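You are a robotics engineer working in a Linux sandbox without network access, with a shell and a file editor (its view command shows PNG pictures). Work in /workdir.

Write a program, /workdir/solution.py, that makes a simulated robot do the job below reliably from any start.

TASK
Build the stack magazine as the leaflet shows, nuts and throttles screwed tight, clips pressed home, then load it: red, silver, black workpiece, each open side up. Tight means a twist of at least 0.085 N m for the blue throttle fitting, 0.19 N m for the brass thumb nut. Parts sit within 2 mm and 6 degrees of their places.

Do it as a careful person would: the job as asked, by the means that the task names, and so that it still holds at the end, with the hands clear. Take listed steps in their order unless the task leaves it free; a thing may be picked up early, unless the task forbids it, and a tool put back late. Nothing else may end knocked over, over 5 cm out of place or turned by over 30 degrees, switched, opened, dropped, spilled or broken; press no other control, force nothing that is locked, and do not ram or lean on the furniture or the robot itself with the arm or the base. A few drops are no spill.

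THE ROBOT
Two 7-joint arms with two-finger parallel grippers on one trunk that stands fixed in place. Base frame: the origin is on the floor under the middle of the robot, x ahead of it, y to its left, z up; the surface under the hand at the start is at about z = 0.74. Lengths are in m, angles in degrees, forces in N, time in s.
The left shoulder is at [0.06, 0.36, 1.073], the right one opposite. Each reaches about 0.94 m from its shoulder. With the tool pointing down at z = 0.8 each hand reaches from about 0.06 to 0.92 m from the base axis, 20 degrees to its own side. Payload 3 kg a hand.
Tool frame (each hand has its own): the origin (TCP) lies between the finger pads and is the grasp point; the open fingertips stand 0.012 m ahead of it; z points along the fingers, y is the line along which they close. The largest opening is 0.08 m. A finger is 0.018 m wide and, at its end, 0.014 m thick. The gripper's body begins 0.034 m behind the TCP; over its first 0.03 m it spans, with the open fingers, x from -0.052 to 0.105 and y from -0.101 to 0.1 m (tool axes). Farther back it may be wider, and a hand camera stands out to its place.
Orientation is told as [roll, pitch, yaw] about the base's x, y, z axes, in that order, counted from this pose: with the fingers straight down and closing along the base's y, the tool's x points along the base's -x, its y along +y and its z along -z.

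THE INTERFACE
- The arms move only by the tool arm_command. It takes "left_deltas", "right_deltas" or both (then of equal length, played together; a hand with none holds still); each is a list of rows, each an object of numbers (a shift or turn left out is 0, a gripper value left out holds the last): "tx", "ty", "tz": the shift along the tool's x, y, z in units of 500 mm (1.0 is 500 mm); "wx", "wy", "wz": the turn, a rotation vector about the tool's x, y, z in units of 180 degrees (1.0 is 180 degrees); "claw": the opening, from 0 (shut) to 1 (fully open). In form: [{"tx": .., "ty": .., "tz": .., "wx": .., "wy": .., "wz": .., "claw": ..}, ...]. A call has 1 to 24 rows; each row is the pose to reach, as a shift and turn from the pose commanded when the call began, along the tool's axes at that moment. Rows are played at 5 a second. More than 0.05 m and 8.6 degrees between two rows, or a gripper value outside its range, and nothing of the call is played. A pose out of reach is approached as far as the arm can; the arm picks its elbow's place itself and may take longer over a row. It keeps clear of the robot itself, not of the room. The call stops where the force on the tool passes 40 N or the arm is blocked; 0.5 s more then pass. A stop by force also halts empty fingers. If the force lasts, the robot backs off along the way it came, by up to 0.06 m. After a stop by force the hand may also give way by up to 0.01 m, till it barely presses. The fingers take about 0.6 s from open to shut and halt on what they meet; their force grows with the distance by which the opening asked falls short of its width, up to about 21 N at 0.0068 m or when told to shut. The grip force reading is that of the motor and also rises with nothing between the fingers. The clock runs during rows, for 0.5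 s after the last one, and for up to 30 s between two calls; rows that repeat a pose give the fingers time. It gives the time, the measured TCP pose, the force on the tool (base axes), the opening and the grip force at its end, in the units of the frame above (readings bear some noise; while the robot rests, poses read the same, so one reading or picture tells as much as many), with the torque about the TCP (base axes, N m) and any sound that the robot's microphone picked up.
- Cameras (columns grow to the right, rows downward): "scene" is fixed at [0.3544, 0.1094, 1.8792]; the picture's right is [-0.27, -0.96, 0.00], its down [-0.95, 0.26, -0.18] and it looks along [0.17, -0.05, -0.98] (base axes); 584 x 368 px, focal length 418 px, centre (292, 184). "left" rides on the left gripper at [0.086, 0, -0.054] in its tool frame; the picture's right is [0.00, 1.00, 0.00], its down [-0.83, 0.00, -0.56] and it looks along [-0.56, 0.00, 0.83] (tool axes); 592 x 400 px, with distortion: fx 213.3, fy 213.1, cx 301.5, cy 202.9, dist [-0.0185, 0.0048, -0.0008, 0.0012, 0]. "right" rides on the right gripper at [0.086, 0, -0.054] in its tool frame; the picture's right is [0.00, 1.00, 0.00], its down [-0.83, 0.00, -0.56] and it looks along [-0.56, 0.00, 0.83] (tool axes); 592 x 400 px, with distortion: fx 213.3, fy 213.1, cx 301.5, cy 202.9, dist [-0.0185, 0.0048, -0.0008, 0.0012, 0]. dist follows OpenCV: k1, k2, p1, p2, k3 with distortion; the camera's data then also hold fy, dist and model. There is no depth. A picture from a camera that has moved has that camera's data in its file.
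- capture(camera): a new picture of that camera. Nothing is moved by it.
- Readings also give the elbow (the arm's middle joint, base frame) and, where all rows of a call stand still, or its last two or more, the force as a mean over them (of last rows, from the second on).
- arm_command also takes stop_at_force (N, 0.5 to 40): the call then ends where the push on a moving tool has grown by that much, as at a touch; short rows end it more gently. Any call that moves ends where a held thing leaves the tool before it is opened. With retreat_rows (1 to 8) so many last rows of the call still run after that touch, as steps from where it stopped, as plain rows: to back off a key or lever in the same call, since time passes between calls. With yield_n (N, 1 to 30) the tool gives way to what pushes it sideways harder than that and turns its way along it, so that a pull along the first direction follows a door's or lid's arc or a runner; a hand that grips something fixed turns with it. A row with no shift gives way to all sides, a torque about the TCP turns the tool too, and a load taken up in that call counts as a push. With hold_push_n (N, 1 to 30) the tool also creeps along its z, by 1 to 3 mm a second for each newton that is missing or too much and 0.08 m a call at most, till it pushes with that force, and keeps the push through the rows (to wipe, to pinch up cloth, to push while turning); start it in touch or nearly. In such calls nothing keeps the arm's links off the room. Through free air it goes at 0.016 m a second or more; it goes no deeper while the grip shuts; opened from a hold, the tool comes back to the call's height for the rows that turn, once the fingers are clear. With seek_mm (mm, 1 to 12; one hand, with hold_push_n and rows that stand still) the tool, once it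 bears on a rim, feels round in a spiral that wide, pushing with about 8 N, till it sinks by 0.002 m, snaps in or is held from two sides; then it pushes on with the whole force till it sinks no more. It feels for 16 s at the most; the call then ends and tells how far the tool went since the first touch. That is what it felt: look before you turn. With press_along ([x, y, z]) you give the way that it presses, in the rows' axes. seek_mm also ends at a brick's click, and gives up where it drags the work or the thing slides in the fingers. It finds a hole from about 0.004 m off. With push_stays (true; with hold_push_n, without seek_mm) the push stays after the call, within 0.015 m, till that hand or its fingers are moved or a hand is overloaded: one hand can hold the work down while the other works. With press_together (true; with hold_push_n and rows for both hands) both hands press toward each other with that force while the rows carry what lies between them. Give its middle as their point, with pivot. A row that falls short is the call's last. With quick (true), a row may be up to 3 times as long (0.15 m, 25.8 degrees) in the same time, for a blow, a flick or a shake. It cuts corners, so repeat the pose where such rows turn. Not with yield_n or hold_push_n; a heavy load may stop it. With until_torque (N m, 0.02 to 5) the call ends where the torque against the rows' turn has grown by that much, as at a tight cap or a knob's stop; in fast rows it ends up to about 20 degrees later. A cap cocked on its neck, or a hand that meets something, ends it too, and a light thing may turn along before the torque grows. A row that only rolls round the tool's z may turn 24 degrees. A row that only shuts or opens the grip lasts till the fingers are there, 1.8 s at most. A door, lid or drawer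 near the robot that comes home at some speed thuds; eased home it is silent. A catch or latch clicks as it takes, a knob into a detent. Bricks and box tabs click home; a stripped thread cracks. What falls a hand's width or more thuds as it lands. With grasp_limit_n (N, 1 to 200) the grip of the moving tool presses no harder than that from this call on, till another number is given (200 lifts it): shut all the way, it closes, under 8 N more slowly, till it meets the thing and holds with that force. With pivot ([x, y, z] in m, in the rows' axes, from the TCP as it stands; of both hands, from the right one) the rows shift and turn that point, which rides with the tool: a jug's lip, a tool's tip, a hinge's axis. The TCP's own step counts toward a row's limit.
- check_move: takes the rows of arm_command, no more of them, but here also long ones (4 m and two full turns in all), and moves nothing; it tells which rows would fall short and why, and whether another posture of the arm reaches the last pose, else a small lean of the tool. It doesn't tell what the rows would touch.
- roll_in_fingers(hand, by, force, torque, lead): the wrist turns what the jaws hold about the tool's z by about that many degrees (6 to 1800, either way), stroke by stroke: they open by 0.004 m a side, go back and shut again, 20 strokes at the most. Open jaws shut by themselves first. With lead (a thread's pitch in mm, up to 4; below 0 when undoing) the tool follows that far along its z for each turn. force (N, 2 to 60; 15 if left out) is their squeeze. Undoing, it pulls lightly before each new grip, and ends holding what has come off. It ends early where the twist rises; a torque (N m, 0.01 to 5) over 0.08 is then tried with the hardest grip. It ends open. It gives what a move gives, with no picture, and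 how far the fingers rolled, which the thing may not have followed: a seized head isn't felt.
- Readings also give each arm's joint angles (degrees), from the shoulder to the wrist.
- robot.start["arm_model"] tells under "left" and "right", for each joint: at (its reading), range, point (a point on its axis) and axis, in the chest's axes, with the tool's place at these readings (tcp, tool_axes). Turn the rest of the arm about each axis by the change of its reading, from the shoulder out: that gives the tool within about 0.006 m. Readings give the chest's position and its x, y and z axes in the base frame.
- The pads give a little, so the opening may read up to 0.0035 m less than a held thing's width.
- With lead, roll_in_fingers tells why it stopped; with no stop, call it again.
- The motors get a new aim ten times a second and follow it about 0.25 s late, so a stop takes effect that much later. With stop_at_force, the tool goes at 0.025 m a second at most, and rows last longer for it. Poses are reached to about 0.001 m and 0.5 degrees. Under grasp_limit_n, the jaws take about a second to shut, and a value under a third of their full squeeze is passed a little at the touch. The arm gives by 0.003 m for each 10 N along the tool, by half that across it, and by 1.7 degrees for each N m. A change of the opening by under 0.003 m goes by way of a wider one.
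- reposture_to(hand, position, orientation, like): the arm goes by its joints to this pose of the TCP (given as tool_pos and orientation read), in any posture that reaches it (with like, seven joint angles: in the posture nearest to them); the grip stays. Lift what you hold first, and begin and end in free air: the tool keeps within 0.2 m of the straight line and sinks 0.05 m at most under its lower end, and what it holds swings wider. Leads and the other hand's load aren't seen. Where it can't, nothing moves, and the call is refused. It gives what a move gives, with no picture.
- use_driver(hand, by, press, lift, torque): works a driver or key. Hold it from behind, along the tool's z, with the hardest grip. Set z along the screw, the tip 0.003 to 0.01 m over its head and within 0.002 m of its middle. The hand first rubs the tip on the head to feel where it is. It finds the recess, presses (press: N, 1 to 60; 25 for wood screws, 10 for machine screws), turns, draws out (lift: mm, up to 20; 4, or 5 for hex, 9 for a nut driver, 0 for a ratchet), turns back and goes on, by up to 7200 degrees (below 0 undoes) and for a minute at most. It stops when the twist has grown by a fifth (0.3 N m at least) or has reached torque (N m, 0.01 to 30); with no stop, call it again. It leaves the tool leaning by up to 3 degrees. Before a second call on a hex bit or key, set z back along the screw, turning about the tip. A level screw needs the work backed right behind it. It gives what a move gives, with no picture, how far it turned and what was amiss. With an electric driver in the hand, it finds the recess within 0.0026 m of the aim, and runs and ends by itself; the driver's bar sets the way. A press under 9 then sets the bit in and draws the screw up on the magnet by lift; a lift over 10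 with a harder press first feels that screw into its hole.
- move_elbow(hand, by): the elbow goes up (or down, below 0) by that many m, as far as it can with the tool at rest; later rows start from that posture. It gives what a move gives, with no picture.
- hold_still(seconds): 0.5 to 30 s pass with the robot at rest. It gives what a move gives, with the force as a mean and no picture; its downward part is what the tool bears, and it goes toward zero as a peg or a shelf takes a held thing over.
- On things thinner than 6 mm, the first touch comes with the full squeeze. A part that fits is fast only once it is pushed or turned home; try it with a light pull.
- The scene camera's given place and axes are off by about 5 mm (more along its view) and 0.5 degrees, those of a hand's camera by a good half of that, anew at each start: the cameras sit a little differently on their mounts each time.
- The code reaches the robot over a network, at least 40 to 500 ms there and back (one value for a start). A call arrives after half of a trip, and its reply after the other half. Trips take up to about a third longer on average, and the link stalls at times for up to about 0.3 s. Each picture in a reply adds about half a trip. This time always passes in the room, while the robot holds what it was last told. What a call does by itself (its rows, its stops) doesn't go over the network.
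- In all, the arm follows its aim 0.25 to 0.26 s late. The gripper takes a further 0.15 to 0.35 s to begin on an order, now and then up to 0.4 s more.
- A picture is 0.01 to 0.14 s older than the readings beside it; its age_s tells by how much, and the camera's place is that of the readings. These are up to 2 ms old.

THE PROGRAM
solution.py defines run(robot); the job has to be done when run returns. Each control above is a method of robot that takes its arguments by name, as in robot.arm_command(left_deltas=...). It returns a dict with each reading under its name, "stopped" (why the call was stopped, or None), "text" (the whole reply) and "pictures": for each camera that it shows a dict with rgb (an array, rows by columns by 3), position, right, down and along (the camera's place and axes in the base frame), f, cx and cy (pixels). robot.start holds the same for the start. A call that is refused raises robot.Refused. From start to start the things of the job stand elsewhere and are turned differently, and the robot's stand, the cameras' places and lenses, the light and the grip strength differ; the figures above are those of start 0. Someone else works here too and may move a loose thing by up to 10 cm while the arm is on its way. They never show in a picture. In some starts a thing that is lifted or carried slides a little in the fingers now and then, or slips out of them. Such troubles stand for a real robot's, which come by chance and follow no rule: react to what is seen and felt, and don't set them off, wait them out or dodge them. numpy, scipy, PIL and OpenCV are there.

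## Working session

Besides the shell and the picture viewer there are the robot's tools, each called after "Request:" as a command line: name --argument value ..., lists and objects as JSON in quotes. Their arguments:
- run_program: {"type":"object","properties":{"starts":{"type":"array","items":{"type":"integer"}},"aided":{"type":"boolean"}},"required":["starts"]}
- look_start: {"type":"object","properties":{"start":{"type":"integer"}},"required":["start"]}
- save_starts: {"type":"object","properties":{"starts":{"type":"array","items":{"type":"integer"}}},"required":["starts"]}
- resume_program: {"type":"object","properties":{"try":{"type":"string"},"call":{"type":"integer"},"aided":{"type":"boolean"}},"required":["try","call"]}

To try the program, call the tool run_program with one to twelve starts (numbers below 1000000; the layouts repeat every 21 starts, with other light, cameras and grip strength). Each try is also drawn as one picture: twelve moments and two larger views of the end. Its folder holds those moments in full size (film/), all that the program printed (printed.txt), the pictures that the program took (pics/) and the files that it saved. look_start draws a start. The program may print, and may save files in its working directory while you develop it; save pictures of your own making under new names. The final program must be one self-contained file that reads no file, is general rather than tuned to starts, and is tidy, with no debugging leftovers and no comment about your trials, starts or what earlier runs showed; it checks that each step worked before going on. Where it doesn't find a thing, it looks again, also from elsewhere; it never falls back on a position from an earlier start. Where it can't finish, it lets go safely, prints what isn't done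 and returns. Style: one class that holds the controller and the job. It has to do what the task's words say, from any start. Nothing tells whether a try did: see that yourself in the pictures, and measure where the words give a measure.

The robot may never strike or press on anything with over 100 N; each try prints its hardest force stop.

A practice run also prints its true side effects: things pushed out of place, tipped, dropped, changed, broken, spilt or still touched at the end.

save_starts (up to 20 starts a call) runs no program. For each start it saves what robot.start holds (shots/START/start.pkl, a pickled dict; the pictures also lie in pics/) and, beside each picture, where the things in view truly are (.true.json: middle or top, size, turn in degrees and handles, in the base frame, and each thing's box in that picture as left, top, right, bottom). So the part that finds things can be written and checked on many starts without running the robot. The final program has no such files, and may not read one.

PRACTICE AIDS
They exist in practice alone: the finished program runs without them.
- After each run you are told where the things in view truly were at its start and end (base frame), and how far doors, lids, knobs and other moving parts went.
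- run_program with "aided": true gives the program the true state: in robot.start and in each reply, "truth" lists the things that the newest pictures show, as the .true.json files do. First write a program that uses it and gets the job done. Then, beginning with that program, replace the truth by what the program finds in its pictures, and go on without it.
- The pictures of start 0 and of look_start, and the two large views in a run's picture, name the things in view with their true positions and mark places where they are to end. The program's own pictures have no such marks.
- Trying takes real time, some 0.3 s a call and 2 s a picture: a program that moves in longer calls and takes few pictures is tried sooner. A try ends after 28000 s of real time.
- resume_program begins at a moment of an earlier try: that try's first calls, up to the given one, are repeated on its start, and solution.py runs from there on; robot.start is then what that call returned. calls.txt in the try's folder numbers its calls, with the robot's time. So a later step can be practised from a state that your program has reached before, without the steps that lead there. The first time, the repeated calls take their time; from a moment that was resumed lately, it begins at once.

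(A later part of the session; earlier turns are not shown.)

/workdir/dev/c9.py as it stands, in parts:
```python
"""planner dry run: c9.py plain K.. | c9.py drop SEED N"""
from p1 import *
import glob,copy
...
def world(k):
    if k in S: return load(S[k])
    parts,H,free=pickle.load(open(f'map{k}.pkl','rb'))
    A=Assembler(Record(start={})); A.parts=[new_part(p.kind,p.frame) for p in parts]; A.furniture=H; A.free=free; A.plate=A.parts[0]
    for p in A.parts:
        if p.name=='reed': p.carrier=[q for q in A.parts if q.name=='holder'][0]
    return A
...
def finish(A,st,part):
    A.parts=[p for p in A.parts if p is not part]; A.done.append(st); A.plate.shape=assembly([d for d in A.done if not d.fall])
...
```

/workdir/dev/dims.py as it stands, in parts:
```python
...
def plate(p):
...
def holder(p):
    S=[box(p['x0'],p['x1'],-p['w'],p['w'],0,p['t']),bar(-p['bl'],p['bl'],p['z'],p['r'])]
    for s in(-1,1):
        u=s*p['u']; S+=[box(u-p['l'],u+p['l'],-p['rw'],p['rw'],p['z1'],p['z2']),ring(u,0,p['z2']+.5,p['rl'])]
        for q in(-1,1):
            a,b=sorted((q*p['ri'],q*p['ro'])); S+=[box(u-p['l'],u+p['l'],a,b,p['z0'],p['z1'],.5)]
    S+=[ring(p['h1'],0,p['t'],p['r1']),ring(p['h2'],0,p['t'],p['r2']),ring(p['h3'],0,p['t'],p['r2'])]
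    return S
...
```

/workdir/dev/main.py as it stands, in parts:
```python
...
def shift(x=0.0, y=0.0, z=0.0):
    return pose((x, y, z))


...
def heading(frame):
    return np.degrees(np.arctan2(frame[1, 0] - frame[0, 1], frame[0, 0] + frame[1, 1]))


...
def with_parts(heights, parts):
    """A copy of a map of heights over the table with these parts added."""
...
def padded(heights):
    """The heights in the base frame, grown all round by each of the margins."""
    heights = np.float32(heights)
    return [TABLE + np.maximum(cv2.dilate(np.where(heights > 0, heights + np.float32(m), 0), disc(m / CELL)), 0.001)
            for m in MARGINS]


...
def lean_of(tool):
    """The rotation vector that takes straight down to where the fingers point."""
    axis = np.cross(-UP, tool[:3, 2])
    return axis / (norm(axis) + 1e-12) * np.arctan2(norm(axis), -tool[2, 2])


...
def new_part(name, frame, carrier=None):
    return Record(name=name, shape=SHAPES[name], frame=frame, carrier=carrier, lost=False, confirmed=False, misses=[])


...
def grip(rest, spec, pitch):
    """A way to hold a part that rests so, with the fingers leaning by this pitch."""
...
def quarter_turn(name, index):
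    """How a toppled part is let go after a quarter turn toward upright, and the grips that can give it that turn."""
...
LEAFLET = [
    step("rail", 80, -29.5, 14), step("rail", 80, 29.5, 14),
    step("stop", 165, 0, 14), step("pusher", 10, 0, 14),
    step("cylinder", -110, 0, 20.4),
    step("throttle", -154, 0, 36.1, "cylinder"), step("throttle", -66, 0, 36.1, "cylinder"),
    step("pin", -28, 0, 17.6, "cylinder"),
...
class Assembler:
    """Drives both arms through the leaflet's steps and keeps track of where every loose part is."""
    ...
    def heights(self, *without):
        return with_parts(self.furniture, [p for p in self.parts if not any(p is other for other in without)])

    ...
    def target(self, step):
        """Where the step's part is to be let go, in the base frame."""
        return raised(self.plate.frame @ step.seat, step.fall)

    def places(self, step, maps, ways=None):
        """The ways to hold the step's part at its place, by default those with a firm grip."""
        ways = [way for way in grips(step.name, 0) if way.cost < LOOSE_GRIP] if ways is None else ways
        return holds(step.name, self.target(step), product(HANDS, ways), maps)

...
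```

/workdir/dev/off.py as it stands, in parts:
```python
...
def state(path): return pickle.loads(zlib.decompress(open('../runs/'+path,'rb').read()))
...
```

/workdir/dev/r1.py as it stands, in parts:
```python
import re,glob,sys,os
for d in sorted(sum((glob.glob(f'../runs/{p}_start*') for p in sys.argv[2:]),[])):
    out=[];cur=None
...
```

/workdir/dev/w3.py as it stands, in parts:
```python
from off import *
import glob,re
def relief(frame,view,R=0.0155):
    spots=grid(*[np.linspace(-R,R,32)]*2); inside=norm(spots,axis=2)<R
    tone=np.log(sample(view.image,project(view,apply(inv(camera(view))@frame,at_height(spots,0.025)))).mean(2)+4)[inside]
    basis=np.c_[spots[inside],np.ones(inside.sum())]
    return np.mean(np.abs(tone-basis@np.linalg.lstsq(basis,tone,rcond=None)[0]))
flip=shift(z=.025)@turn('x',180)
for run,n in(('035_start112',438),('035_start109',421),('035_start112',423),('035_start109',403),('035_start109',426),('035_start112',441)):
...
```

```bash
cd /workdir; ls runs | tail -30; ls runs/040_start131 | head -40
```

```text
035_start106
035_start107
035_start108
035_start109
035_start110
035_start111
035_start112
035_start113
035_start114
035_start115
035_start116
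036_start110
037_start110
038_start110
039_start125
039_start126
039_start129
039_start131
039_start132
039_start134
039_start136
039_start140
039_start142
039_start143
039_start144
039_start145
040_start125
040_start129
040_start131
040_start132
calls.txt
ck_108.pkz
ck_137.pkz
ck_144.pkz
ck_166.pkz
ck_193.pkz
ck_221.pkz
ck_240.pkz
ck_274.pkz
ck_292.pkz
ck_308.pkz
ck_32.pkz
ck_325.pkz
ck_357.pkz
ck_388.pkz
ck_404.pkz
ck_422.pkz
ck_442.pkz
ck_51.pkz
ck_69.pkz
ck_86.pkz
dev.pkl
film
film.png
job.txt
log.txt
pics
printed.txt
solution.py
```

```bash
cd /workdir/dev; cp -r src old/src_ctx11
grep -h "held pin" ../runs/0[2-4]*/job.txt | awk '{print $4,$5,$6,$7,$8,$9,$10,$11,$12,$13,$14}' | sort | awk '{print}' | head -90; echo; grep -H "plan pin.*tilt\|plan throttle.*tilt" ../runs/0[1-4]*/job.txt | sed 's#../runs/##' | cut -c1-170
```

```text
s0.31 c0.86 d [-0.4 0.7 -0.2 -0.6 0.3 0.5]  
s0.45 c0.94 #1 d [ 1.5 -0. -3.1 0. -0.2 0.
s0.45 c0.94 d [ 0.2 0.1 0.5 0.1 -0.7 -0. ]
s0.46 c0.90 d [-0.4 -0. 0.6 -0.1 -0.2 -0. ] 
s0.46 c0.98 d [ 2.1 0. 0.9 0. -1. 0. ]
s0.47 c0.77 #4 d [ 4.5 0. 0.7 0. -0.2 0.
s0.47 c0.93 d [0.4 0.2 0.2 0.3 0. 0. ] 
s0.47 c0.94 d [-0.6 0.2 0.6 0.2 0.7 0. ] 
s0.48 c0.93 #4 d [ 2.4 0.1 -2.7 0.1 0.1 0.
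s0.49 c0.95 d [ 0.1 0. 0.6 0. -0.3 0. ]
s0.50 c0.95 d [ 0.5 0. 0.1 0.1 -0. 0. ]
s0.51 c0.93 d [ 0.9 0.1 0.3 0.2 -0. 0. ]
s0.51 c0.95 d [ 0.8 0.1 0.5 0. -1.1 0. ]
s0.52 c0.72 #6 d [ 2.7 -0.2 0.5 -0.2 -6.5 0.
s0.53 c0.77 d [ 0.1 0.1 0.2 0.1 -0. 0. ]
s0.53 c0.95 d [ 0.9 0.1 0.4 0.1 -1.4 0. ]
s0.54 c0.85 d [ 0.4 0. 0.5 -0.4 -0.1 -0. ]
s0.55 c0.76 d [ 0.9 0.2 0.4 0.2 -1.8 0. ]
s0.55 c0.80 d [ 1.1 0.3 0.4 0.4 -1.5 0. ]
s0.56 c0.77 d [ 0.9 -0.1 0.4 -0.2 -1.5 0. ]
s0.56 c0.94 d [ 0.2 0.1 0.1 0.1 0.1 -0. ]
s0.57 c0.76 #6 d [ 2.8 0.1 0.7 0.1 -6.4 -0.
s0.57 c0.87 d [-0.3 0.3 0.3 0.4 0.9 0. ] 
s0.58 c0.62 d [ 0.7 0.2 0.5 0.2 -0.1 0. ]
s0.58 c0.83 #1 d [ 2. 0.1 -2.5 0.1 -0.2 0.
s0.58 c0.91 #4 d [ 2.6 0. -2.7 0. 0.1 0.
s0.58 c0.96 d [ 1.4 -0.5 0.4 -0.6 -0.1 -0. ]
s0.59 c0.75 d [ 1.6 0.1 0.9 0.1 -2.3 0. ]
s0.59 c0.80 #6 d [ 2.9 -0. 1.2 0. -6.6 -0.
s0.59 c0.86 d [-0.8 0.3 0.2 0.4 1.1 0. ] 
s0.59 c0.94 d [-0.2 0.2 -0.3 0.2 -1.2 -0. ] 
s0.60 c0.68 d [-0.4 -0.1 0.2 -0.2 0.4 0. ] 
s0.60 c0.78 d [ 0.9 0.1 0.5 0.1 -1.6 -0. ]
s0.60 c0.80 d [-0.4 -0. 0.9 -0. 0.2 -0. ] 
s0.60 c0.85 d [ 0.8 -0. -0.2 -0. -0.1 -0. ]
s0.60 c0.97 #5 d [-4.6 0.4 0.8 0.4 8.3 -0. ]
s0.60 c0.97 d [ 0.6 0.1 -0.2 0.1 -0.1 -0. ]
s0.61 c0.78 d [-1. 0. 0.6 0. 0.6 -0. ] 
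s0.61 c0.81 d [ 0.4 -0. -0.3 -0. -0.1 -0. ]
s0.61 c0.88 d [ 0.7 0.1 -0.1 0.1 -1. 0. ]
s0.61 c0.95 d [ 0.3 -0. -0.1 -0. 0.1 -0. ]
s0.61 c0.97 d [0.5 0. 0. 0. 0.1 0. ] 
s0.62 c0.74 d [-0.5 0.3 0.6 0.4 -0.2 -0. ] 
s0.62 c0.94 d [ 0.6 0.1 0.1 0.2 -0.1 0. ]
s0.63 c0.79 d [ 0.6 0.3 -0.2 0.3 -0.1 0. ]
s0.63 c0.85 d [ 0.1 0.1 -0.5 0.2 -0.1 0. ]
s0.63 c0.96 d [-0.6 -0. 0.1 -0. 0.9 -0. ] 
s0.64 c0.75 d [ 0.5 0.2 0.4 0.2 -0.1 0. ]
s0.64 c0.89 d [ 0.4 0.1 -0.2 0.1 -0.1 0. ]
s0.64 c0.90 d [ 0.8 0. 0.6 0. -1.6 0. ]
s0.64 c0.91 d [-0.4 0.1 0. 0.1 0.4 -0. ] 
s0.64 c0.95 d [ 0.6 0.2 -0.2 0.2 -0.1 0. ]
s0.64 c0.97 d [ 0.3 0.2 -0.2 0.3 0. -0. ]
s0.65 c0.76 #6 d [ 2.9 0. 0.6 0.1 -6.4 0.
s0.65 c0.79 d [ 0.2 0.2 -0.2 0.2 -0.1 0. ]
s0.65 c0.81 d [ 0.9 0. 0.1 -0. -0.1 0. ]
s0.66 c1.00 #5 d [ 4.4 -0.1 2.3 0. -8.6 -0.2]
s0.68 c0.70 #6 d [ 3.2 0.1 0.7 0.1 -7. -0.
s0.68 c0.94 d [ 0.6 0.2 0.1 0.3 -1.3 -0. ]
s0.69 c0.71 d [-0.8 0. 0.3 0. 0.8 -0. ] 
s0.69 c0.96 d [ 0.5 0.2 -0. 0.2 -0.9 0. ]
s0.70 c0.63 d [-0.7 -0. 0.3 0. 0.5 0. ] 
s0.71 c0.74 d [-0.9 0.1 0.3 0.1 0.9 -0. ] 
s0.71 c0.96 d [-0.6 0.1 0.6 0.2 0.8 -0. ] 
s0.89 c0.96 d [ 0.2 -0. 0.4 0. 0.1 -0. ]

020_start29/job.txt:[235]   plan throttle [568.6 137.4 750.3] 26 tilt 95 l lean 5 x -10 slant 0 cost 66 -> [584.8 131.3 748. ] 30 tilt 90
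020_start29/job.txt:[249]   plan throttle [584.2 131.5 750.9] 60 tilt 90 l lean 26 x -8 slant 0 cost 13 
020_start29/job.txt:[277]   plan throttle [589.7 141.6 775.2] -163 tilt 176 l lean 32 x 4 slant 0 cost 44 -> [544.8 111.3 757. ] -150 tilt 90
020_start29/job.txt:[305]   plan throttle [473.9 -50.8 774.7] -117 tilt 175 r lean 16 x 0 slant 0 cost 70 -> [520. -20. 775.] 0 tilt 180
020_start29/job.txt:[333]   plan throttle [580.3 -67.3 788.7] -151 tilt 138 r lean 38 x 0 slant 0 cost 76 -> [520. -20. 775.] 0 tilt 180
020_start29/job.txt:[361]   plan throttle [581.5 136.  749.5] 33 tilt 94 l lean 4 x -7 slant 0 cost 65 -> [615.2 131.3 748. ] 150 tilt 90
020_start29/job.txt:[377]   plan throttle [615.1 131.2 748. ] 150 tilt 90 l lean 34 x -8 slant 0 cost 13 
020_start29/job.txt:[385]   plan throttle [479.  -60.7 774.5] 56 tilt 176 r lean 12 x 0 slant 0 cost 69 -> [520. -20. 775.] 0 tilt 180
020_start29/job.txt:[413]   plan throttle [582.9 -67.9 794.2] -139 tilt 146 r lean 42 x 4 slant 0 cost 49 -> [520.   -2.5 757. ] 90 tilt 90
020_start29/job.txt:[449]   plan throttle [ 525.2 -242.8  791.7] 84 tilt 146 r lean 7 x 4 slant 0 cost 42 -> [ 502.5 -200.   757. ] 180 tilt 90
020_start29/job.txt:[477]   plan throttle [612.  127.6 748.6] 151 tilt 90 l lean 26 x -8 slant 0 cost 13 
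021_start50/job.txt:[257]   plan pin [664.5  36.  747.2] -83 tilt 91 r lean 1 x -10 slant 0 cost 78 -> [586.6 132.3 746.8] 30 tilt 90
021_start50/job.txt:[272]   plan pin [585.7 131.8 749.3] 60 tilt 90 l lean 26 x -9 slant 0 cost 58 -> [540. 120. 740.] 180
021_start50/job.txt:[297]   plan pin [553.  140.6 772.6] -148 tilt 177 r lean 36 x 4 slant 0 cost 55 -> [504.5 120.  757. ] 180 tilt 90
021_start50/job.txt:[313]   plan pin [504.  121.1 746.8] 180 tilt 90 l lean 34 x -10 slant 0 cost 57 -> [520. 100. 740.] 180
021_start50/job.txt:[318]   plan pin [520.1 122.7 750.4] 179 tilt 93 l lean 29 x -9 slant 0 cost 55 -> [520. 120. 740.] 180
021_start50/job.txt:[340]   plan pin [532.7 172.3 746.6] -109 tilt 87 r lean 31 x -10 slant 0 cost 54 -> [520. 120. 740.] 180
021_start50/job.txt:[366]   plan pin [583.8  90.9 746.3] 158 tilt 87 l lean 31 x -10 slant 0 cost 54 -> [520.  80. 740.] 180
021_start60/job.txt:[197]   plan throttle [458.5 193.1 749.8] -85 tilt 93 r lean 29 x -8 slant 0 cost 13 
021_start60/job.txt:[290]   plan pin [718.4 -46.8 767.4] -0 tilt 13 r lean 13 x 0 slant 0 cost 10 
026_start70/job.txt:[201]   plan throttle [ 336.4 -253.7  749.6] -159 tilt 90 r lean 30 x -10 cost 74 -> [417.5 200.  748. ] 180 tilt 90
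026_start70/job.txt:[216]   plan throttle [418.3 200.2 748. ] 180 tilt 90 r lean 26 x -8 cost 13 
026_start72/job.txt:[172]   plan throttle [495.9 140.4 748.4] -102 tilt 88 r lean 32 x -8 cost 12 
```

```bash
cd /workdir/dev; for r in 021_start50 026_start72; do python hist.py $r pin | cut -c1-200 | tail -12; done; cat hist.py; for r in 125 129 131 132; do grep -c . ../runs/040_start$r/job.txt; tail -1 ../runs/040_start$r/job.txt; grep '!' ../runs/040_start$r/job.txt | cut -c1-160 | head -12; done
```

```text
352 orange link pin [0.519, 0.122, 0.762] 177.0 13
353 orange link pin [0.518, 0.121, 0.756] 177.0 13
354 orange link pin [0.569, 0.097, 0.747] -114.0 90
373 orange link pin [0.568, 0.096, 0.77] -115.0 90
374 orange link pin [0.521, 0.08, 0.781] 119.0 3
376 orange link pin [0.519, 0.08, 0.76] 119.0 3
377 orange link pin [0.52, 0.08, 0.756] 119.0 3
388 orange link pin [0.728, 0.03, 0.809] 105.0 0
390 orange link pin [0.728, 0.027, 0.8] 105.0 0
391 orange link pin [0.726, 0.027, 0.794] 105.0 0
392 orange link pin [0.728, 0.027, 0.789] 105.0 0
393 orange link pin [0.727, 0.028, 0.774] 105.0 0
1 orange link pin [0.512, -0.027, 0.756] -61.0 0
240 orange link pin [0.513, -0.027, 0.78] -61.0 0
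241 orange link pin [0.699, 0.004, 0.81] -60.0 0
243 orange link pin [0.701, 0.007, 0.812] -60.0 8
245 orange link pin [0.699, 0.009, 0.8] -60.0 9
246 orange link pin [0.701, 0.006, 0.794] -60.0 9
249 orange link pin [0.704, 0.013, 0.777] -55.0 28
250 orange link pin [0.766, 0.002, 0.748] -5.0 76
251 orange link pin [0.855, 0.025, 0.747] -6.0 90
"""hist.py RUN [name]: changes in the true places"""
import sys,pickle,numpy as np
D=pickle.load(open(f'/workdir/runs/{sys.argv[1]}/dev.pkl','rb')); out=[]
for k,h in D['truth'].items():
    if len(sys.argv)>2 and sys.argv[2] not in k: continue
    seen=[]
    for n,c,y,t in h:
        s=(tuple(c),t)
        if not any(np.abs(np.array(c)-c0).max()<float(sys.argv[3] if len(sys.argv)>3 else .004) and abs((t or 0)-(t0 or 0))<5 for c0,t0 in seen): out.append((n,k,c,y,t)); seen.append(s)
for o in sorted(out,key=lambda o:o[0]):
    if o[0]>1 or len(sys.argv)>2: print(*o)
243
[425] end 14 sim 1351.1 real 1528
[35]   !not picked gap 79.7
[55]   !not picked gap 79.8
[63]   !stop stopped in row 24 (left hand): the held thing left the tool; the commanded pose is now the measured one 
[63] !! call the rail slipped in the fingers
[69]   !located rail [817.1  96.4 760.6] 116 tilt 100 ['[817.1  96.4 760.6] 116 tilt 100 m0.56 s0.69 c0.99', '[822.8  99.8 745.9] 111 tilt 42 m0.38 s0.57 c0.98'
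[106]   !stop stopped in row 7 (left hand): the held thing left the tool; the commanded pose is now the measured one 
[106] !! call the rail slipped in the fingers
[112]   !located rail [650.   83.4 813.5] -13 tilt 89 ['[650.   83.4 813.5] -13 tilt 89 m0.75 s0.36 c0.91', '[717.4   2.8 786.5] -98 tilt 129 m0.30 s0.48 c0.85'
[114]   !not picked gap 79.5
[425] !!!CRASH Traceback (most recent call last):
241
[427] end 14 sim 1350.7 real 1540
[45]   !located plate [770.6 -21.8 740. ] -88 ['[770.6 -21.8 740. ] -88 m0.87 s0.49 c0.97', '[947.8  -5.9 740. ] -84 m0.61 s0.16 c0.58', '[964.  177.2 740. ] -1
[427] !!!CRASH Traceback (most recent call last):
263
[444] end 17 sim 1350.2 real 1547
[108]   !stop stopped in row 3 (left hand): the held thing left the tool; the commanded pose is now the measured one 
[108] !! call the pusher slipped in the fingers
[114]   !located pusher [519.2 241.5 740. ] 30 ['[519.2 241.5 740. ] 30 m1.02 s0.75 c0.90', '[519.2 241.4 761.5] 164 tilt 180 m0.94 s0.70 c0.97', '[520.7 242.3 
[144] !! call the cylinder slipped in the fingers
[150]   !located cylinder [618.1 293.6 740. ] -107 ['[618.1 293.6 740. ] -107 m1.09 s0.63 c0.84', '[618.  293.7 762.1] -117 tilt 179 m0.94 s0.59 c0.84', '[607.7
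[444] !!!CRASH Traceback (most recent call last):
250
[416] end 16 sim 1351.7 real 1509
[80]   !stop stopped in row 8 (right hand): the held thing left the tool; the commanded pose is now the measured one 
[80] !! call the stop slipped in the fingers
[88]   !located stop [588.7 137.7 740. ] 52 ['[588.7 137.7 740. ] 52 m0.95 s0.73 c0.85', '[588.7 137.6 764.3] -26 tilt 180 m0.61 s0.80 c1.00', '[580.6 128.4 750
[416] !!!CRASH Traceback (most recent call last):
```

```bash
cd /workdir/dev; for f in $(grep -l "held pin.*#[1-4]\|held pin.*d \[ 2\." ../runs/0[2-4]*/job.txt); do echo $f; awk '/== 7 pin/,/== 8 sensor/' $f | cut -c1-150 | grep -v "base\|see pin"; done 2>/dev/null | head -90
```

```text
../runs/020_start24/job.txt
[261] == 7 pin t=708
[261]   plan pin [680.6 -18.9 740. ] 0 l lean 10 x 0 slant 0 cost 10 
[268]   picked gap 12.8
[270]   held pin s0.52 c0.72 #6 d [ 2.7 -0.2  0.5 -0.2 -6.5  0. ]
[270]   plate plate s0.52 c0.95  d [-0.3  0.1  0.   0.  -0.   0. ]
[272]   held pin s0.69 c0.71  d [-0.8  0.   0.3  0.   0.8 -0. ]
[272]   plate plate s0.51 c0.93  d [-0.  -0.2 -0.   0.   0.  -0. ]
[276]   seek [[-0.0025, -0.0003, -0.0005]] it sank and bears again, or is held from two sides; the comm 
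[276]   release off [-2.8 -0.7  1.1]
[280]   plate plate s0.53 c0.93  d [ 0.1 -0.6 -0.   0.  -0.   0.2]
[280]   inspect pin s0.76 c0.96  d [ 0.8 -0.9 -0.6  0.5  0.4 -0. ]
[280] == 8 sensor t=744
../runs/020_start36/job.txt
[262] == 7 pin t=730
[262]   plan pin [ 625.6 -155.1  740. ] -0 l lean 10 x 0 slant 0 cost 10 
[269]   picked gap 12.4
[271]   held pin s0.59 c0.80 #6 d [ 2.9 -0.   1.2  0.  -6.6 -0. ]
[271]   plate plate s0.56 c0.95  d [-0.6  0.2  0.  -0.  -0.   0. ]
[273]   held pin s0.61 c0.78  d [-1.   0.   0.6  0.   0.6 -0. ]
[273]   plate plate s0.54 c0.93  d [-0.1 -0.1 -0.   0.   0.  -0. ]
[277]   seek [[-0.0005, -0.0005, -0.0053]] it sank and bears again, or is held from two sides; the comm 
[278]   seek [[-0.0007, 0.001, -0.0085]] it sank and bears again, or is held from two sides; the comm 
[278]   release off [-0.4 -1.   0.9]
[282]   plate plate s0.57 c0.93  d [-0.2 -0.  -0.   0.   0.  -0. ]
[282]   inspect pin s0.68 c0.93  d [-0.5 -0.1 -0.2  0.3 -0.3  0. ]
[282] == 8 sensor t=762
../runs/021_start50/job.txt
[243] == 7 pin t=677
[243]   plan pin [525.9 -82.  740. ] -0 l lean 0 x 0 slant 0 cost 8 
[250]   picked gap 12.7
[251]   !stop stopped in row 12 (left hand): the held thing left the tool; the commanded pose is now the measured one 
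[251] !! call the pin slipped out of the fingers
[251] == 7 pin t=691
[257]   !located pin [664.5  36.  747.2] -83 tilt 91 ['[664.5  36.  747.2] -83 tilt 91 m0.88 s0.63 c0.93', '[690.4   8.2 757.4] 174 tilt 112 m0.54 s0.
[257]   plan pin [664.5  36.  747.2] -83 tilt 91 r lean 1 x -10 slant 0 cost 78 -> [586.6 132.3 746.8] 30 tilt 90
[265]   picked gap 31.3
[267]   held pin s0.31 c0.86  d [-0.4  0.7 -0.2 -0.6  0.3  0.5]
[272]   plan pin [585.7 131.8 749.3] 60 tilt 90 l lean 26 x -9 slant 0 cost 58 -> [540. 120. 740.] 180
[282]   picked gap 12.2
[284]   held pin s0.63 c0.96  d [-0.6 -0.   0.1 -0.   0.9 -0. ]
[289]   plan pin [539.3 120.3 740. ] 60 l lean 0 x 0 slant 0 cost 8 
[291]   !unseen pin s0.30 c0.45 #1 d [29.6  6.1 -0.   0.   0.  -0. ]
[291]   !not picked gap 79.3
[297]   !located pin [553.  140.6 772.6] -148 tilt 177 ['[553.  140.6 772.6] -148 tilt 177 m0.60 s0.69 c0.69', '[572.1 158.4 748.8] -136 tilt 95 m0.45
[297]   plan pin [553.  140.6 772.6] -148 tilt 177 r lean 36 x 4 slant 0 cost 55 -> [504.5 120.  757. ] 180 tilt 90
[306]   picked gap 12.5
[308]   held pin s0.54 c0.85  d [ 0.4  0.   0.5 -0.4 -0.1 -0. ]
[313]   plan pin [504.  121.1 746.8] 180 tilt 90 l lean 34 x -10 slant 0 cost 57 -> [520. 100. 740.] 180
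[318]   !not picked gap 79.3
[318]   plan pin [520.1 122.7 750.4] 179 tilt 93 l lean 29 x -9 slant 0 cost 55 -> [520. 120. 740.] 180
[325]   picked gap 12.4
[327]   held pin s0.46 c0.98  d [ 2.1  0.   0.9  0.  -1.   0. ]
[332]   plan pin [520.1 120.8 740. ] 90 l lean 0 x 0 slant 0 cost 8 
[334]   !unseen pin s0.32 c0.62 #1 d [36.4 -0.6 -0.   0.   0.   0. ]
[334]   !not picked gap 79.6
[340]   !located pin [532.7 172.3 746.6] -109 tilt 87 ['[532.7 172.3 746.6] -109 tilt 87 m0.88 s0.67 c0.93', '[521.7 150.8 771.9] 109 tilt 172 m0.68 s
[340]   plan pin [532.7 172.3 746.6] -109 tilt 87 r lean 31 x -10 slant 0 cost 54 -> [520. 120. 740.] 180
[349]   picked gap 12.6
[351]   held pin s0.66 c1.00 #5 d [ 4.4 -0.1  2.3  0.  -8.6 -0.2]
[356]   plan pin [520.4 119.8 740. ] -30 l lean 0 x 0 slant 0 cost 8 
[360]   !unseen pin s0.18 c0.47 #1 d [28.4 13.2  0.   0.  -0.   0. ]
[360]   !not picked gap 79.6
[366]   !located pin [583.8  90.9 746.3] 158 tilt 87 ['[583.8  90.9 746.3] 158 tilt 87 m0.73 s0.74 c0.92', '[583.8  90.8 746.2] 158 tilt 87 m0.33 s0.7
[366]   plan pin [583.8  90.9 746.3] 158 tilt 87 l lean 31 x -10 slant 0 cost 54 -> [520.  80. 740.] 180
[373]   picked gap 12.1
[375]   held pin s0.89 c0.96  d [ 0.2 -0.   0.4  0.   0.1 -0. ]
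[380]   plan pin [519.7  79.6 740. ] 105 l lean 0 x 0 slant 0 cost 8 
[387]   picked gap 12.5
[389]   held pin s0.60 c0.80  d [-0.4 -0.   0.9 -0.   0.2 -0. ]
[389]   plate plate s0.69 c0.93  d [-0.2 -0.  -0.   0.  -0.  -0.1]
[393]   seek [[-0.0008, 0.0007, -0.0148]] it sank and bears again, or is held from two sides; the comm 
[393]   release off [-0.2  0.   1.3]
[397]   plate plate s0.63 c0.95  d [-0.   0.2  0.   0.  -0.   0.1]
[397]   inspect pin s0.76 c0.96  d [ 0.3 -0.5  0.   0.1 -0.1 -0. ]
[397] == 8 sensor t=1008
../runs/026_start66/job.txt
[236] == 7 pin t=684
[236]   plan pin [680.5 -19.1 740. ] -0 l lean 10 x 0 cost 10 
[243]   picked gap 12.7
[245]   held pin s0.65 c0.76 #6 d [ 2.9  0.   0.6  0.1 -6.4  0. ]
[245]   plate plate s0.52 c0.93  d [-0.4 -0.2  0.  -0.  -0.  -0.2]
[247]   held pin s0.60 c0.68  d [-0.4 -0.1  0.2 -0.2  0.4  0. ]
[247]   plate plate s0.49 c0.94 #1 d [ 0.3  0.3  0.   0.  -0.   0.1]
[252]   seek [[-0.0029, -0.0002, -0.0006]] it sank and bears again, or is held from two sides; the comm 
[252]   release off [-2.6 -0.9  0.9]
[256]   plate plate s0.51 c0.94  d [ 0.2 -0.8  0.   0.  -0.   0.2]
[256]   inspect pin s0.73 c0.94  d [ 1.  -0.6 -0.4  0.4  0.4  0. ]
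[256] == 8 sensor t=731
../runs/026_start82/job.txt
```

```bash
cd /workdir/dev; python - <<'E'
s=open('c9.py').read()
s=s.replace("from p1 import *","""from off import *
STUB=Record(start={},Refused=KeyError)
def fresh(p):
    q=new_part(p.name,p.frame); q.__dict__.update(p.__dict__); p.__dict__.update(q.__dict__)
def load(path):
    A=Assembler(STUB); A.__dict__.update(state(path))
    for p in A.parts: fresh(p)
    return A""").replace("Assembler(Record(start={}))","Assembler(STUB)")
open('c9.py','w').write(s)
E
cat > c11.py <<'E'
from c9 import *
for k in range(20):
    A=world(k)
    if k==15: A.plate.frame=shift(-.025)@A.plate.frame
    for st in LEAFLET[:7]: finish(A,st,[p for p in A.parts if p.name==st.name][0])
    pin=[p for p in A.parts if p.name=='pin'][0]; holder=[p for p in A.parts if p.name=='holder'][0]
    st=LEAFLET[7]; turned,turning=quarter_turn('pin',1)
    o=[]
    for maps in (padded(A.heights(pin)),padded(with_parts(A.furniture,[A.plate]))):
        o.append([(h.hand[0],round(np.degrees(norm(lean_of(A.target(st)@h.spin@h.grip.pose)))),round(h.cost)) for h in A.places(st,maps,turning)])
    print(k,np.round(A.plate.frame[:2,3]*1e3),round(heading(A.plate.frame)),'pin in holder',mm(inv(holder.frame)@pin.frame)[:3],o)
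E
export OMP_NUM_THREADS=1 OPENBLAS_NUM_THREADS=1; time python c11.py
```

```text
0 [700.  75.] -90 pin in holder [-301.08  -43.58    0.  ] [[], []]
1 [670.  41.] -91 pin in holder [-151.78  273.26   -0.  ] [[], []]
2 [700. -75.] -90 pin in holder [-74.53  58.06  -0.  ] [[], []]
3 [770. -21.] -88 pin in holder [-70.92  85.76   0.  ] [[], []]
4 [768.  -6.] -90 pin in holder [71.07 91.    0.  ] [[('r', 25, 7)], [('r', 25, 7)]]
5 [707.  34.] -89 pin in holder [-171.09   63.34    0.  ] [[], []]
6 [742. -23.] -83 pin in holder [-63.6  -57.14   0.  ] [[], []]
7 [500. -25.] -90 pin in holder [-111.9   282.86   -0.  ] [[], []]
8 [730.   1.] -89 pin in holder [-22.32 -77.42   0.  ] [[], []]
9 [701. -25.] -89 pin in holder [-18.98 -66.63   0.  ] [[], []]
10 [588.  37.] 93 pin in holder [300.99 -25.2    0.  ] [[], []]
11 [541. 146.] -93 pin in holder [273.43  45.95   0.  ] [[], []]
12 [747.  85.] -91 pin in holder [ 25.05 -87.14   0.  ] [[], []]
13 [723.  45.] -85 pin in holder [-246.47  -66.08    0.  ] [[], []]
14 [714. -20.] -97 pin in holder [-367.38  -12.41    0.  ] [[], []]
15 [704. -23.] -95 pin in holder [64.81 81.02 -0.  ] [[], []]
16 [740. -50.] -91 pin in holder [-265.36  278.42   -0.  ] [[], []]
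17 [750. -25.] -90 pin in holder [ 53.9  -68.61   0.  ] [[], []]
18 [719. -67.] -90 pin in holder [194.84 -67.91   0.  ] [[], []]
19 [756.  -3.] -91 pin in holder [-150.13   83.63    0.  ] [[], []]
real	0m4.481s
user	0m4.114s
sys	0m0.196s
```

```bash
cd /workdir/dev; for f in $(grep -l "held pin.*#[1-4]" ../runs/0[2-4]*/job.txt); do echo $f; awk '/== 7 pin/,/== 8 sensor/' $f | cut -c1-130 | grep -v "base\|see pin\|plate plate\|== "; done 2>/dev/null | head -70; echo; for f in ../runs/0{35,40}*/job.txt; do echo -n "$f: "; awk '/== 7 pin/,/== 8 sensor/' $f | grep "seek\|release off\|lean" | sed 's/it sank.*//; s/plan pin.*\] *-*[0-9]* //; s/^\[[0-9]*\] *//' | tr '\n' ' ' | cut -c1-200; echo; done | sed 's#../runs/##; s#/job.txt##'
```

```text
../runs/028_start85/job.txt
[188]   plan pin [755.1 136.9 740. ] 0 l lean 20 x 0 cost 8 
[195]   picked gap 12.9
[198]   held pin s0.48 c0.93 #4 d [ 2.4  0.1 -2.7  0.1  0.1  0. ]
[203]   seek [[-0.0005, 0.0001, -0.0145]] it sank and bears again, or is held from two sides; the comm 
[203]   release off [ 0.3 -1.1 -2.2]
[207]   inspect pin s0.72 c0.93  d [-0.5  0.2 -1.   0.2 -0.3 -0. ]
../runs/028_start94/job.txt
[265]   plan pin [ 387.4 -349.4  740. ] 0 r lean 20 x 0 cost 14 
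[272]   picked gap 12.5
[274]   held pin s0.58 c0.91 #4 d [ 2.6  0.  -2.7  0.   0.1  0. ]
[279]   seek [[-0.0005, 0.0001, -0.0001]] it sank and bears again, or is held from two sides; the comm 
[279]   release off [-0.5  1.3 -2.2]
[283]   inspect pin s0.75 c0.93  d [-0.3  0.8 -0.9 -0.3 -0.4 -0. ]
../runs/035_start115/job.txt
[208]   plan pin [ 388.2 -349.   740. ] 0 r lean 20 x 0 cost 14 
[210]   !neighbours gone ['silver workpiece']
[210]   !not picked gap 79.4
[216]   !located silver workpiece [ 420.9 -181.7  740. ] -0 ['[ 420.9 -181.7  740. ] -0 m1.21 s0.70 c0.81', '[ 423.4 -182.7  760. 
[216]   plan pin [ 388.3 -348.8  740. ] 0 r lean 20 x 0 cost 14 
[223]   picked gap 12.4
[225]   held pin s0.45 c0.94 #1 d [ 1.5 -0.  -3.1  0.  -0.2  0. ]
[230]   seek [[-0.0016, -0.0011, 0.0005]] it sank and bears again, or is held from two sides; the comm 
[230]   release off [-1.2 -0.4 -2.4]
[234]   inspect pin s0.70 c0.92  d [ 0.2  0.3 -0.5 -0.1 -0.2  0. ]
../runs/040_start129/job.txt
[248]   plan pin [680.3 -19.2 740. ] 0 l lean 10 x 0 cost 10 
[255]   picked gap 12.7
[257]   held pin s0.47 c0.77 #4 d [ 4.5  0.   0.7  0.  -0.2  0. ]
[262]   seek [[0.002, -0.0012, 0.0002]] it sank and bears again, or is held from two sides; the comm 
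[263]   seek [[-0.0026, 0.0017, -0.0001]] it sank and bears again, or is held from two sides; the comm 
[263]   release off [-0.2  0.2  1.9]
[267]   inspect pin s0.71 c0.92  d [ 0.  -0.3 -1.   0.3  0.  -0. ]
../runs/040_start131/job.txt
[221]   plan pin [590.6 152.9 740. ] -0 l lean 0 x 0 cost 8 
[229]   picked gap 12.6
[231]   held pin s0.58 c0.83 #1 d [ 2.   0.1 -2.5  0.1 -0.2  0. ]
[236]   seek [[-0.0015, 0.0002, -0.0072]] it sank and bears again, or is held from two sides; the comm 
[236]   release off [-0.5 -0.1  0.9]
[240]   inspect pin s0.63 c0.89  d [ 0.1 -0.4 -0.4  0.2 -0.2 -0. ]

035_start105: l lean 0 x 0 cost 8  release off [ 0.1  0.2 -0. ] 

035_start106: l lean 0 x 0 cost 8  release off [0.1 0.3 0.4] 

035_start107: r lean 0 x 0 cost 8  release off [0.7 0.2 0.1] 

035_start108: l lean 10 x 0 cost 11  release off [-0.1 -0.4  0.6] 

035_start109: r lean 20 x 0 cost 10  seek [[-0.0011, -0.0009, -0.0075]]  release off [-0.6 -0.6  0.7] 

035_start110: l lean 0 x 0 cost 8  release off [ 0.1  0.1 -0. ] 

035_start111: l lean 0 x 0 cost 9  release off [ 0.  -0.   0.3] 

035_start112: l lean 0 x 0 cost 8  seek [[-0.0016, 0.0009, 0.0002]]  release off [-0.7  0.4  0.4] 

035_start113: l lean 0 x 0 cost 8  release off [-0.3  0.4  0.3] 

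035_start114: l lean 0 x 0 cost 8  release off [ 0.2 -0.7  1. ] 

035_start115: r lean 20 x 0 cost 14  r lean 20 x 0 cost 14  seek [[-0.0016, -0.0011, 0.0005]]  release off [-1.2 -0.4 -2.4] 

035_start116: r lean 0 x 0 cost 8  release off [ 0.5 -0.4  0.4] 

040_start125: l lean 10 x 0 cost 11  release off [0.7 0.  0.9] 

040_start129: l lean 10 x 0 cost 10  seek [[0.002, -0.0012, 0.0002]]  seek [[-0.0026, 0.0017, -0.0001]]  release off [-0.2  0.2  1.9] 

040_start131: l lean 0 x 0 cost 8  seek [[-0.0015, 0.0002, -0.0072]]  release off [-0.5 -0.1  0.9] 

040_start132: l lean 0 x 0 cost 9  seek [[-0.0008, -0.0001, -0.0073]]  release off [ 0.1 -1.2  0.5] 
```

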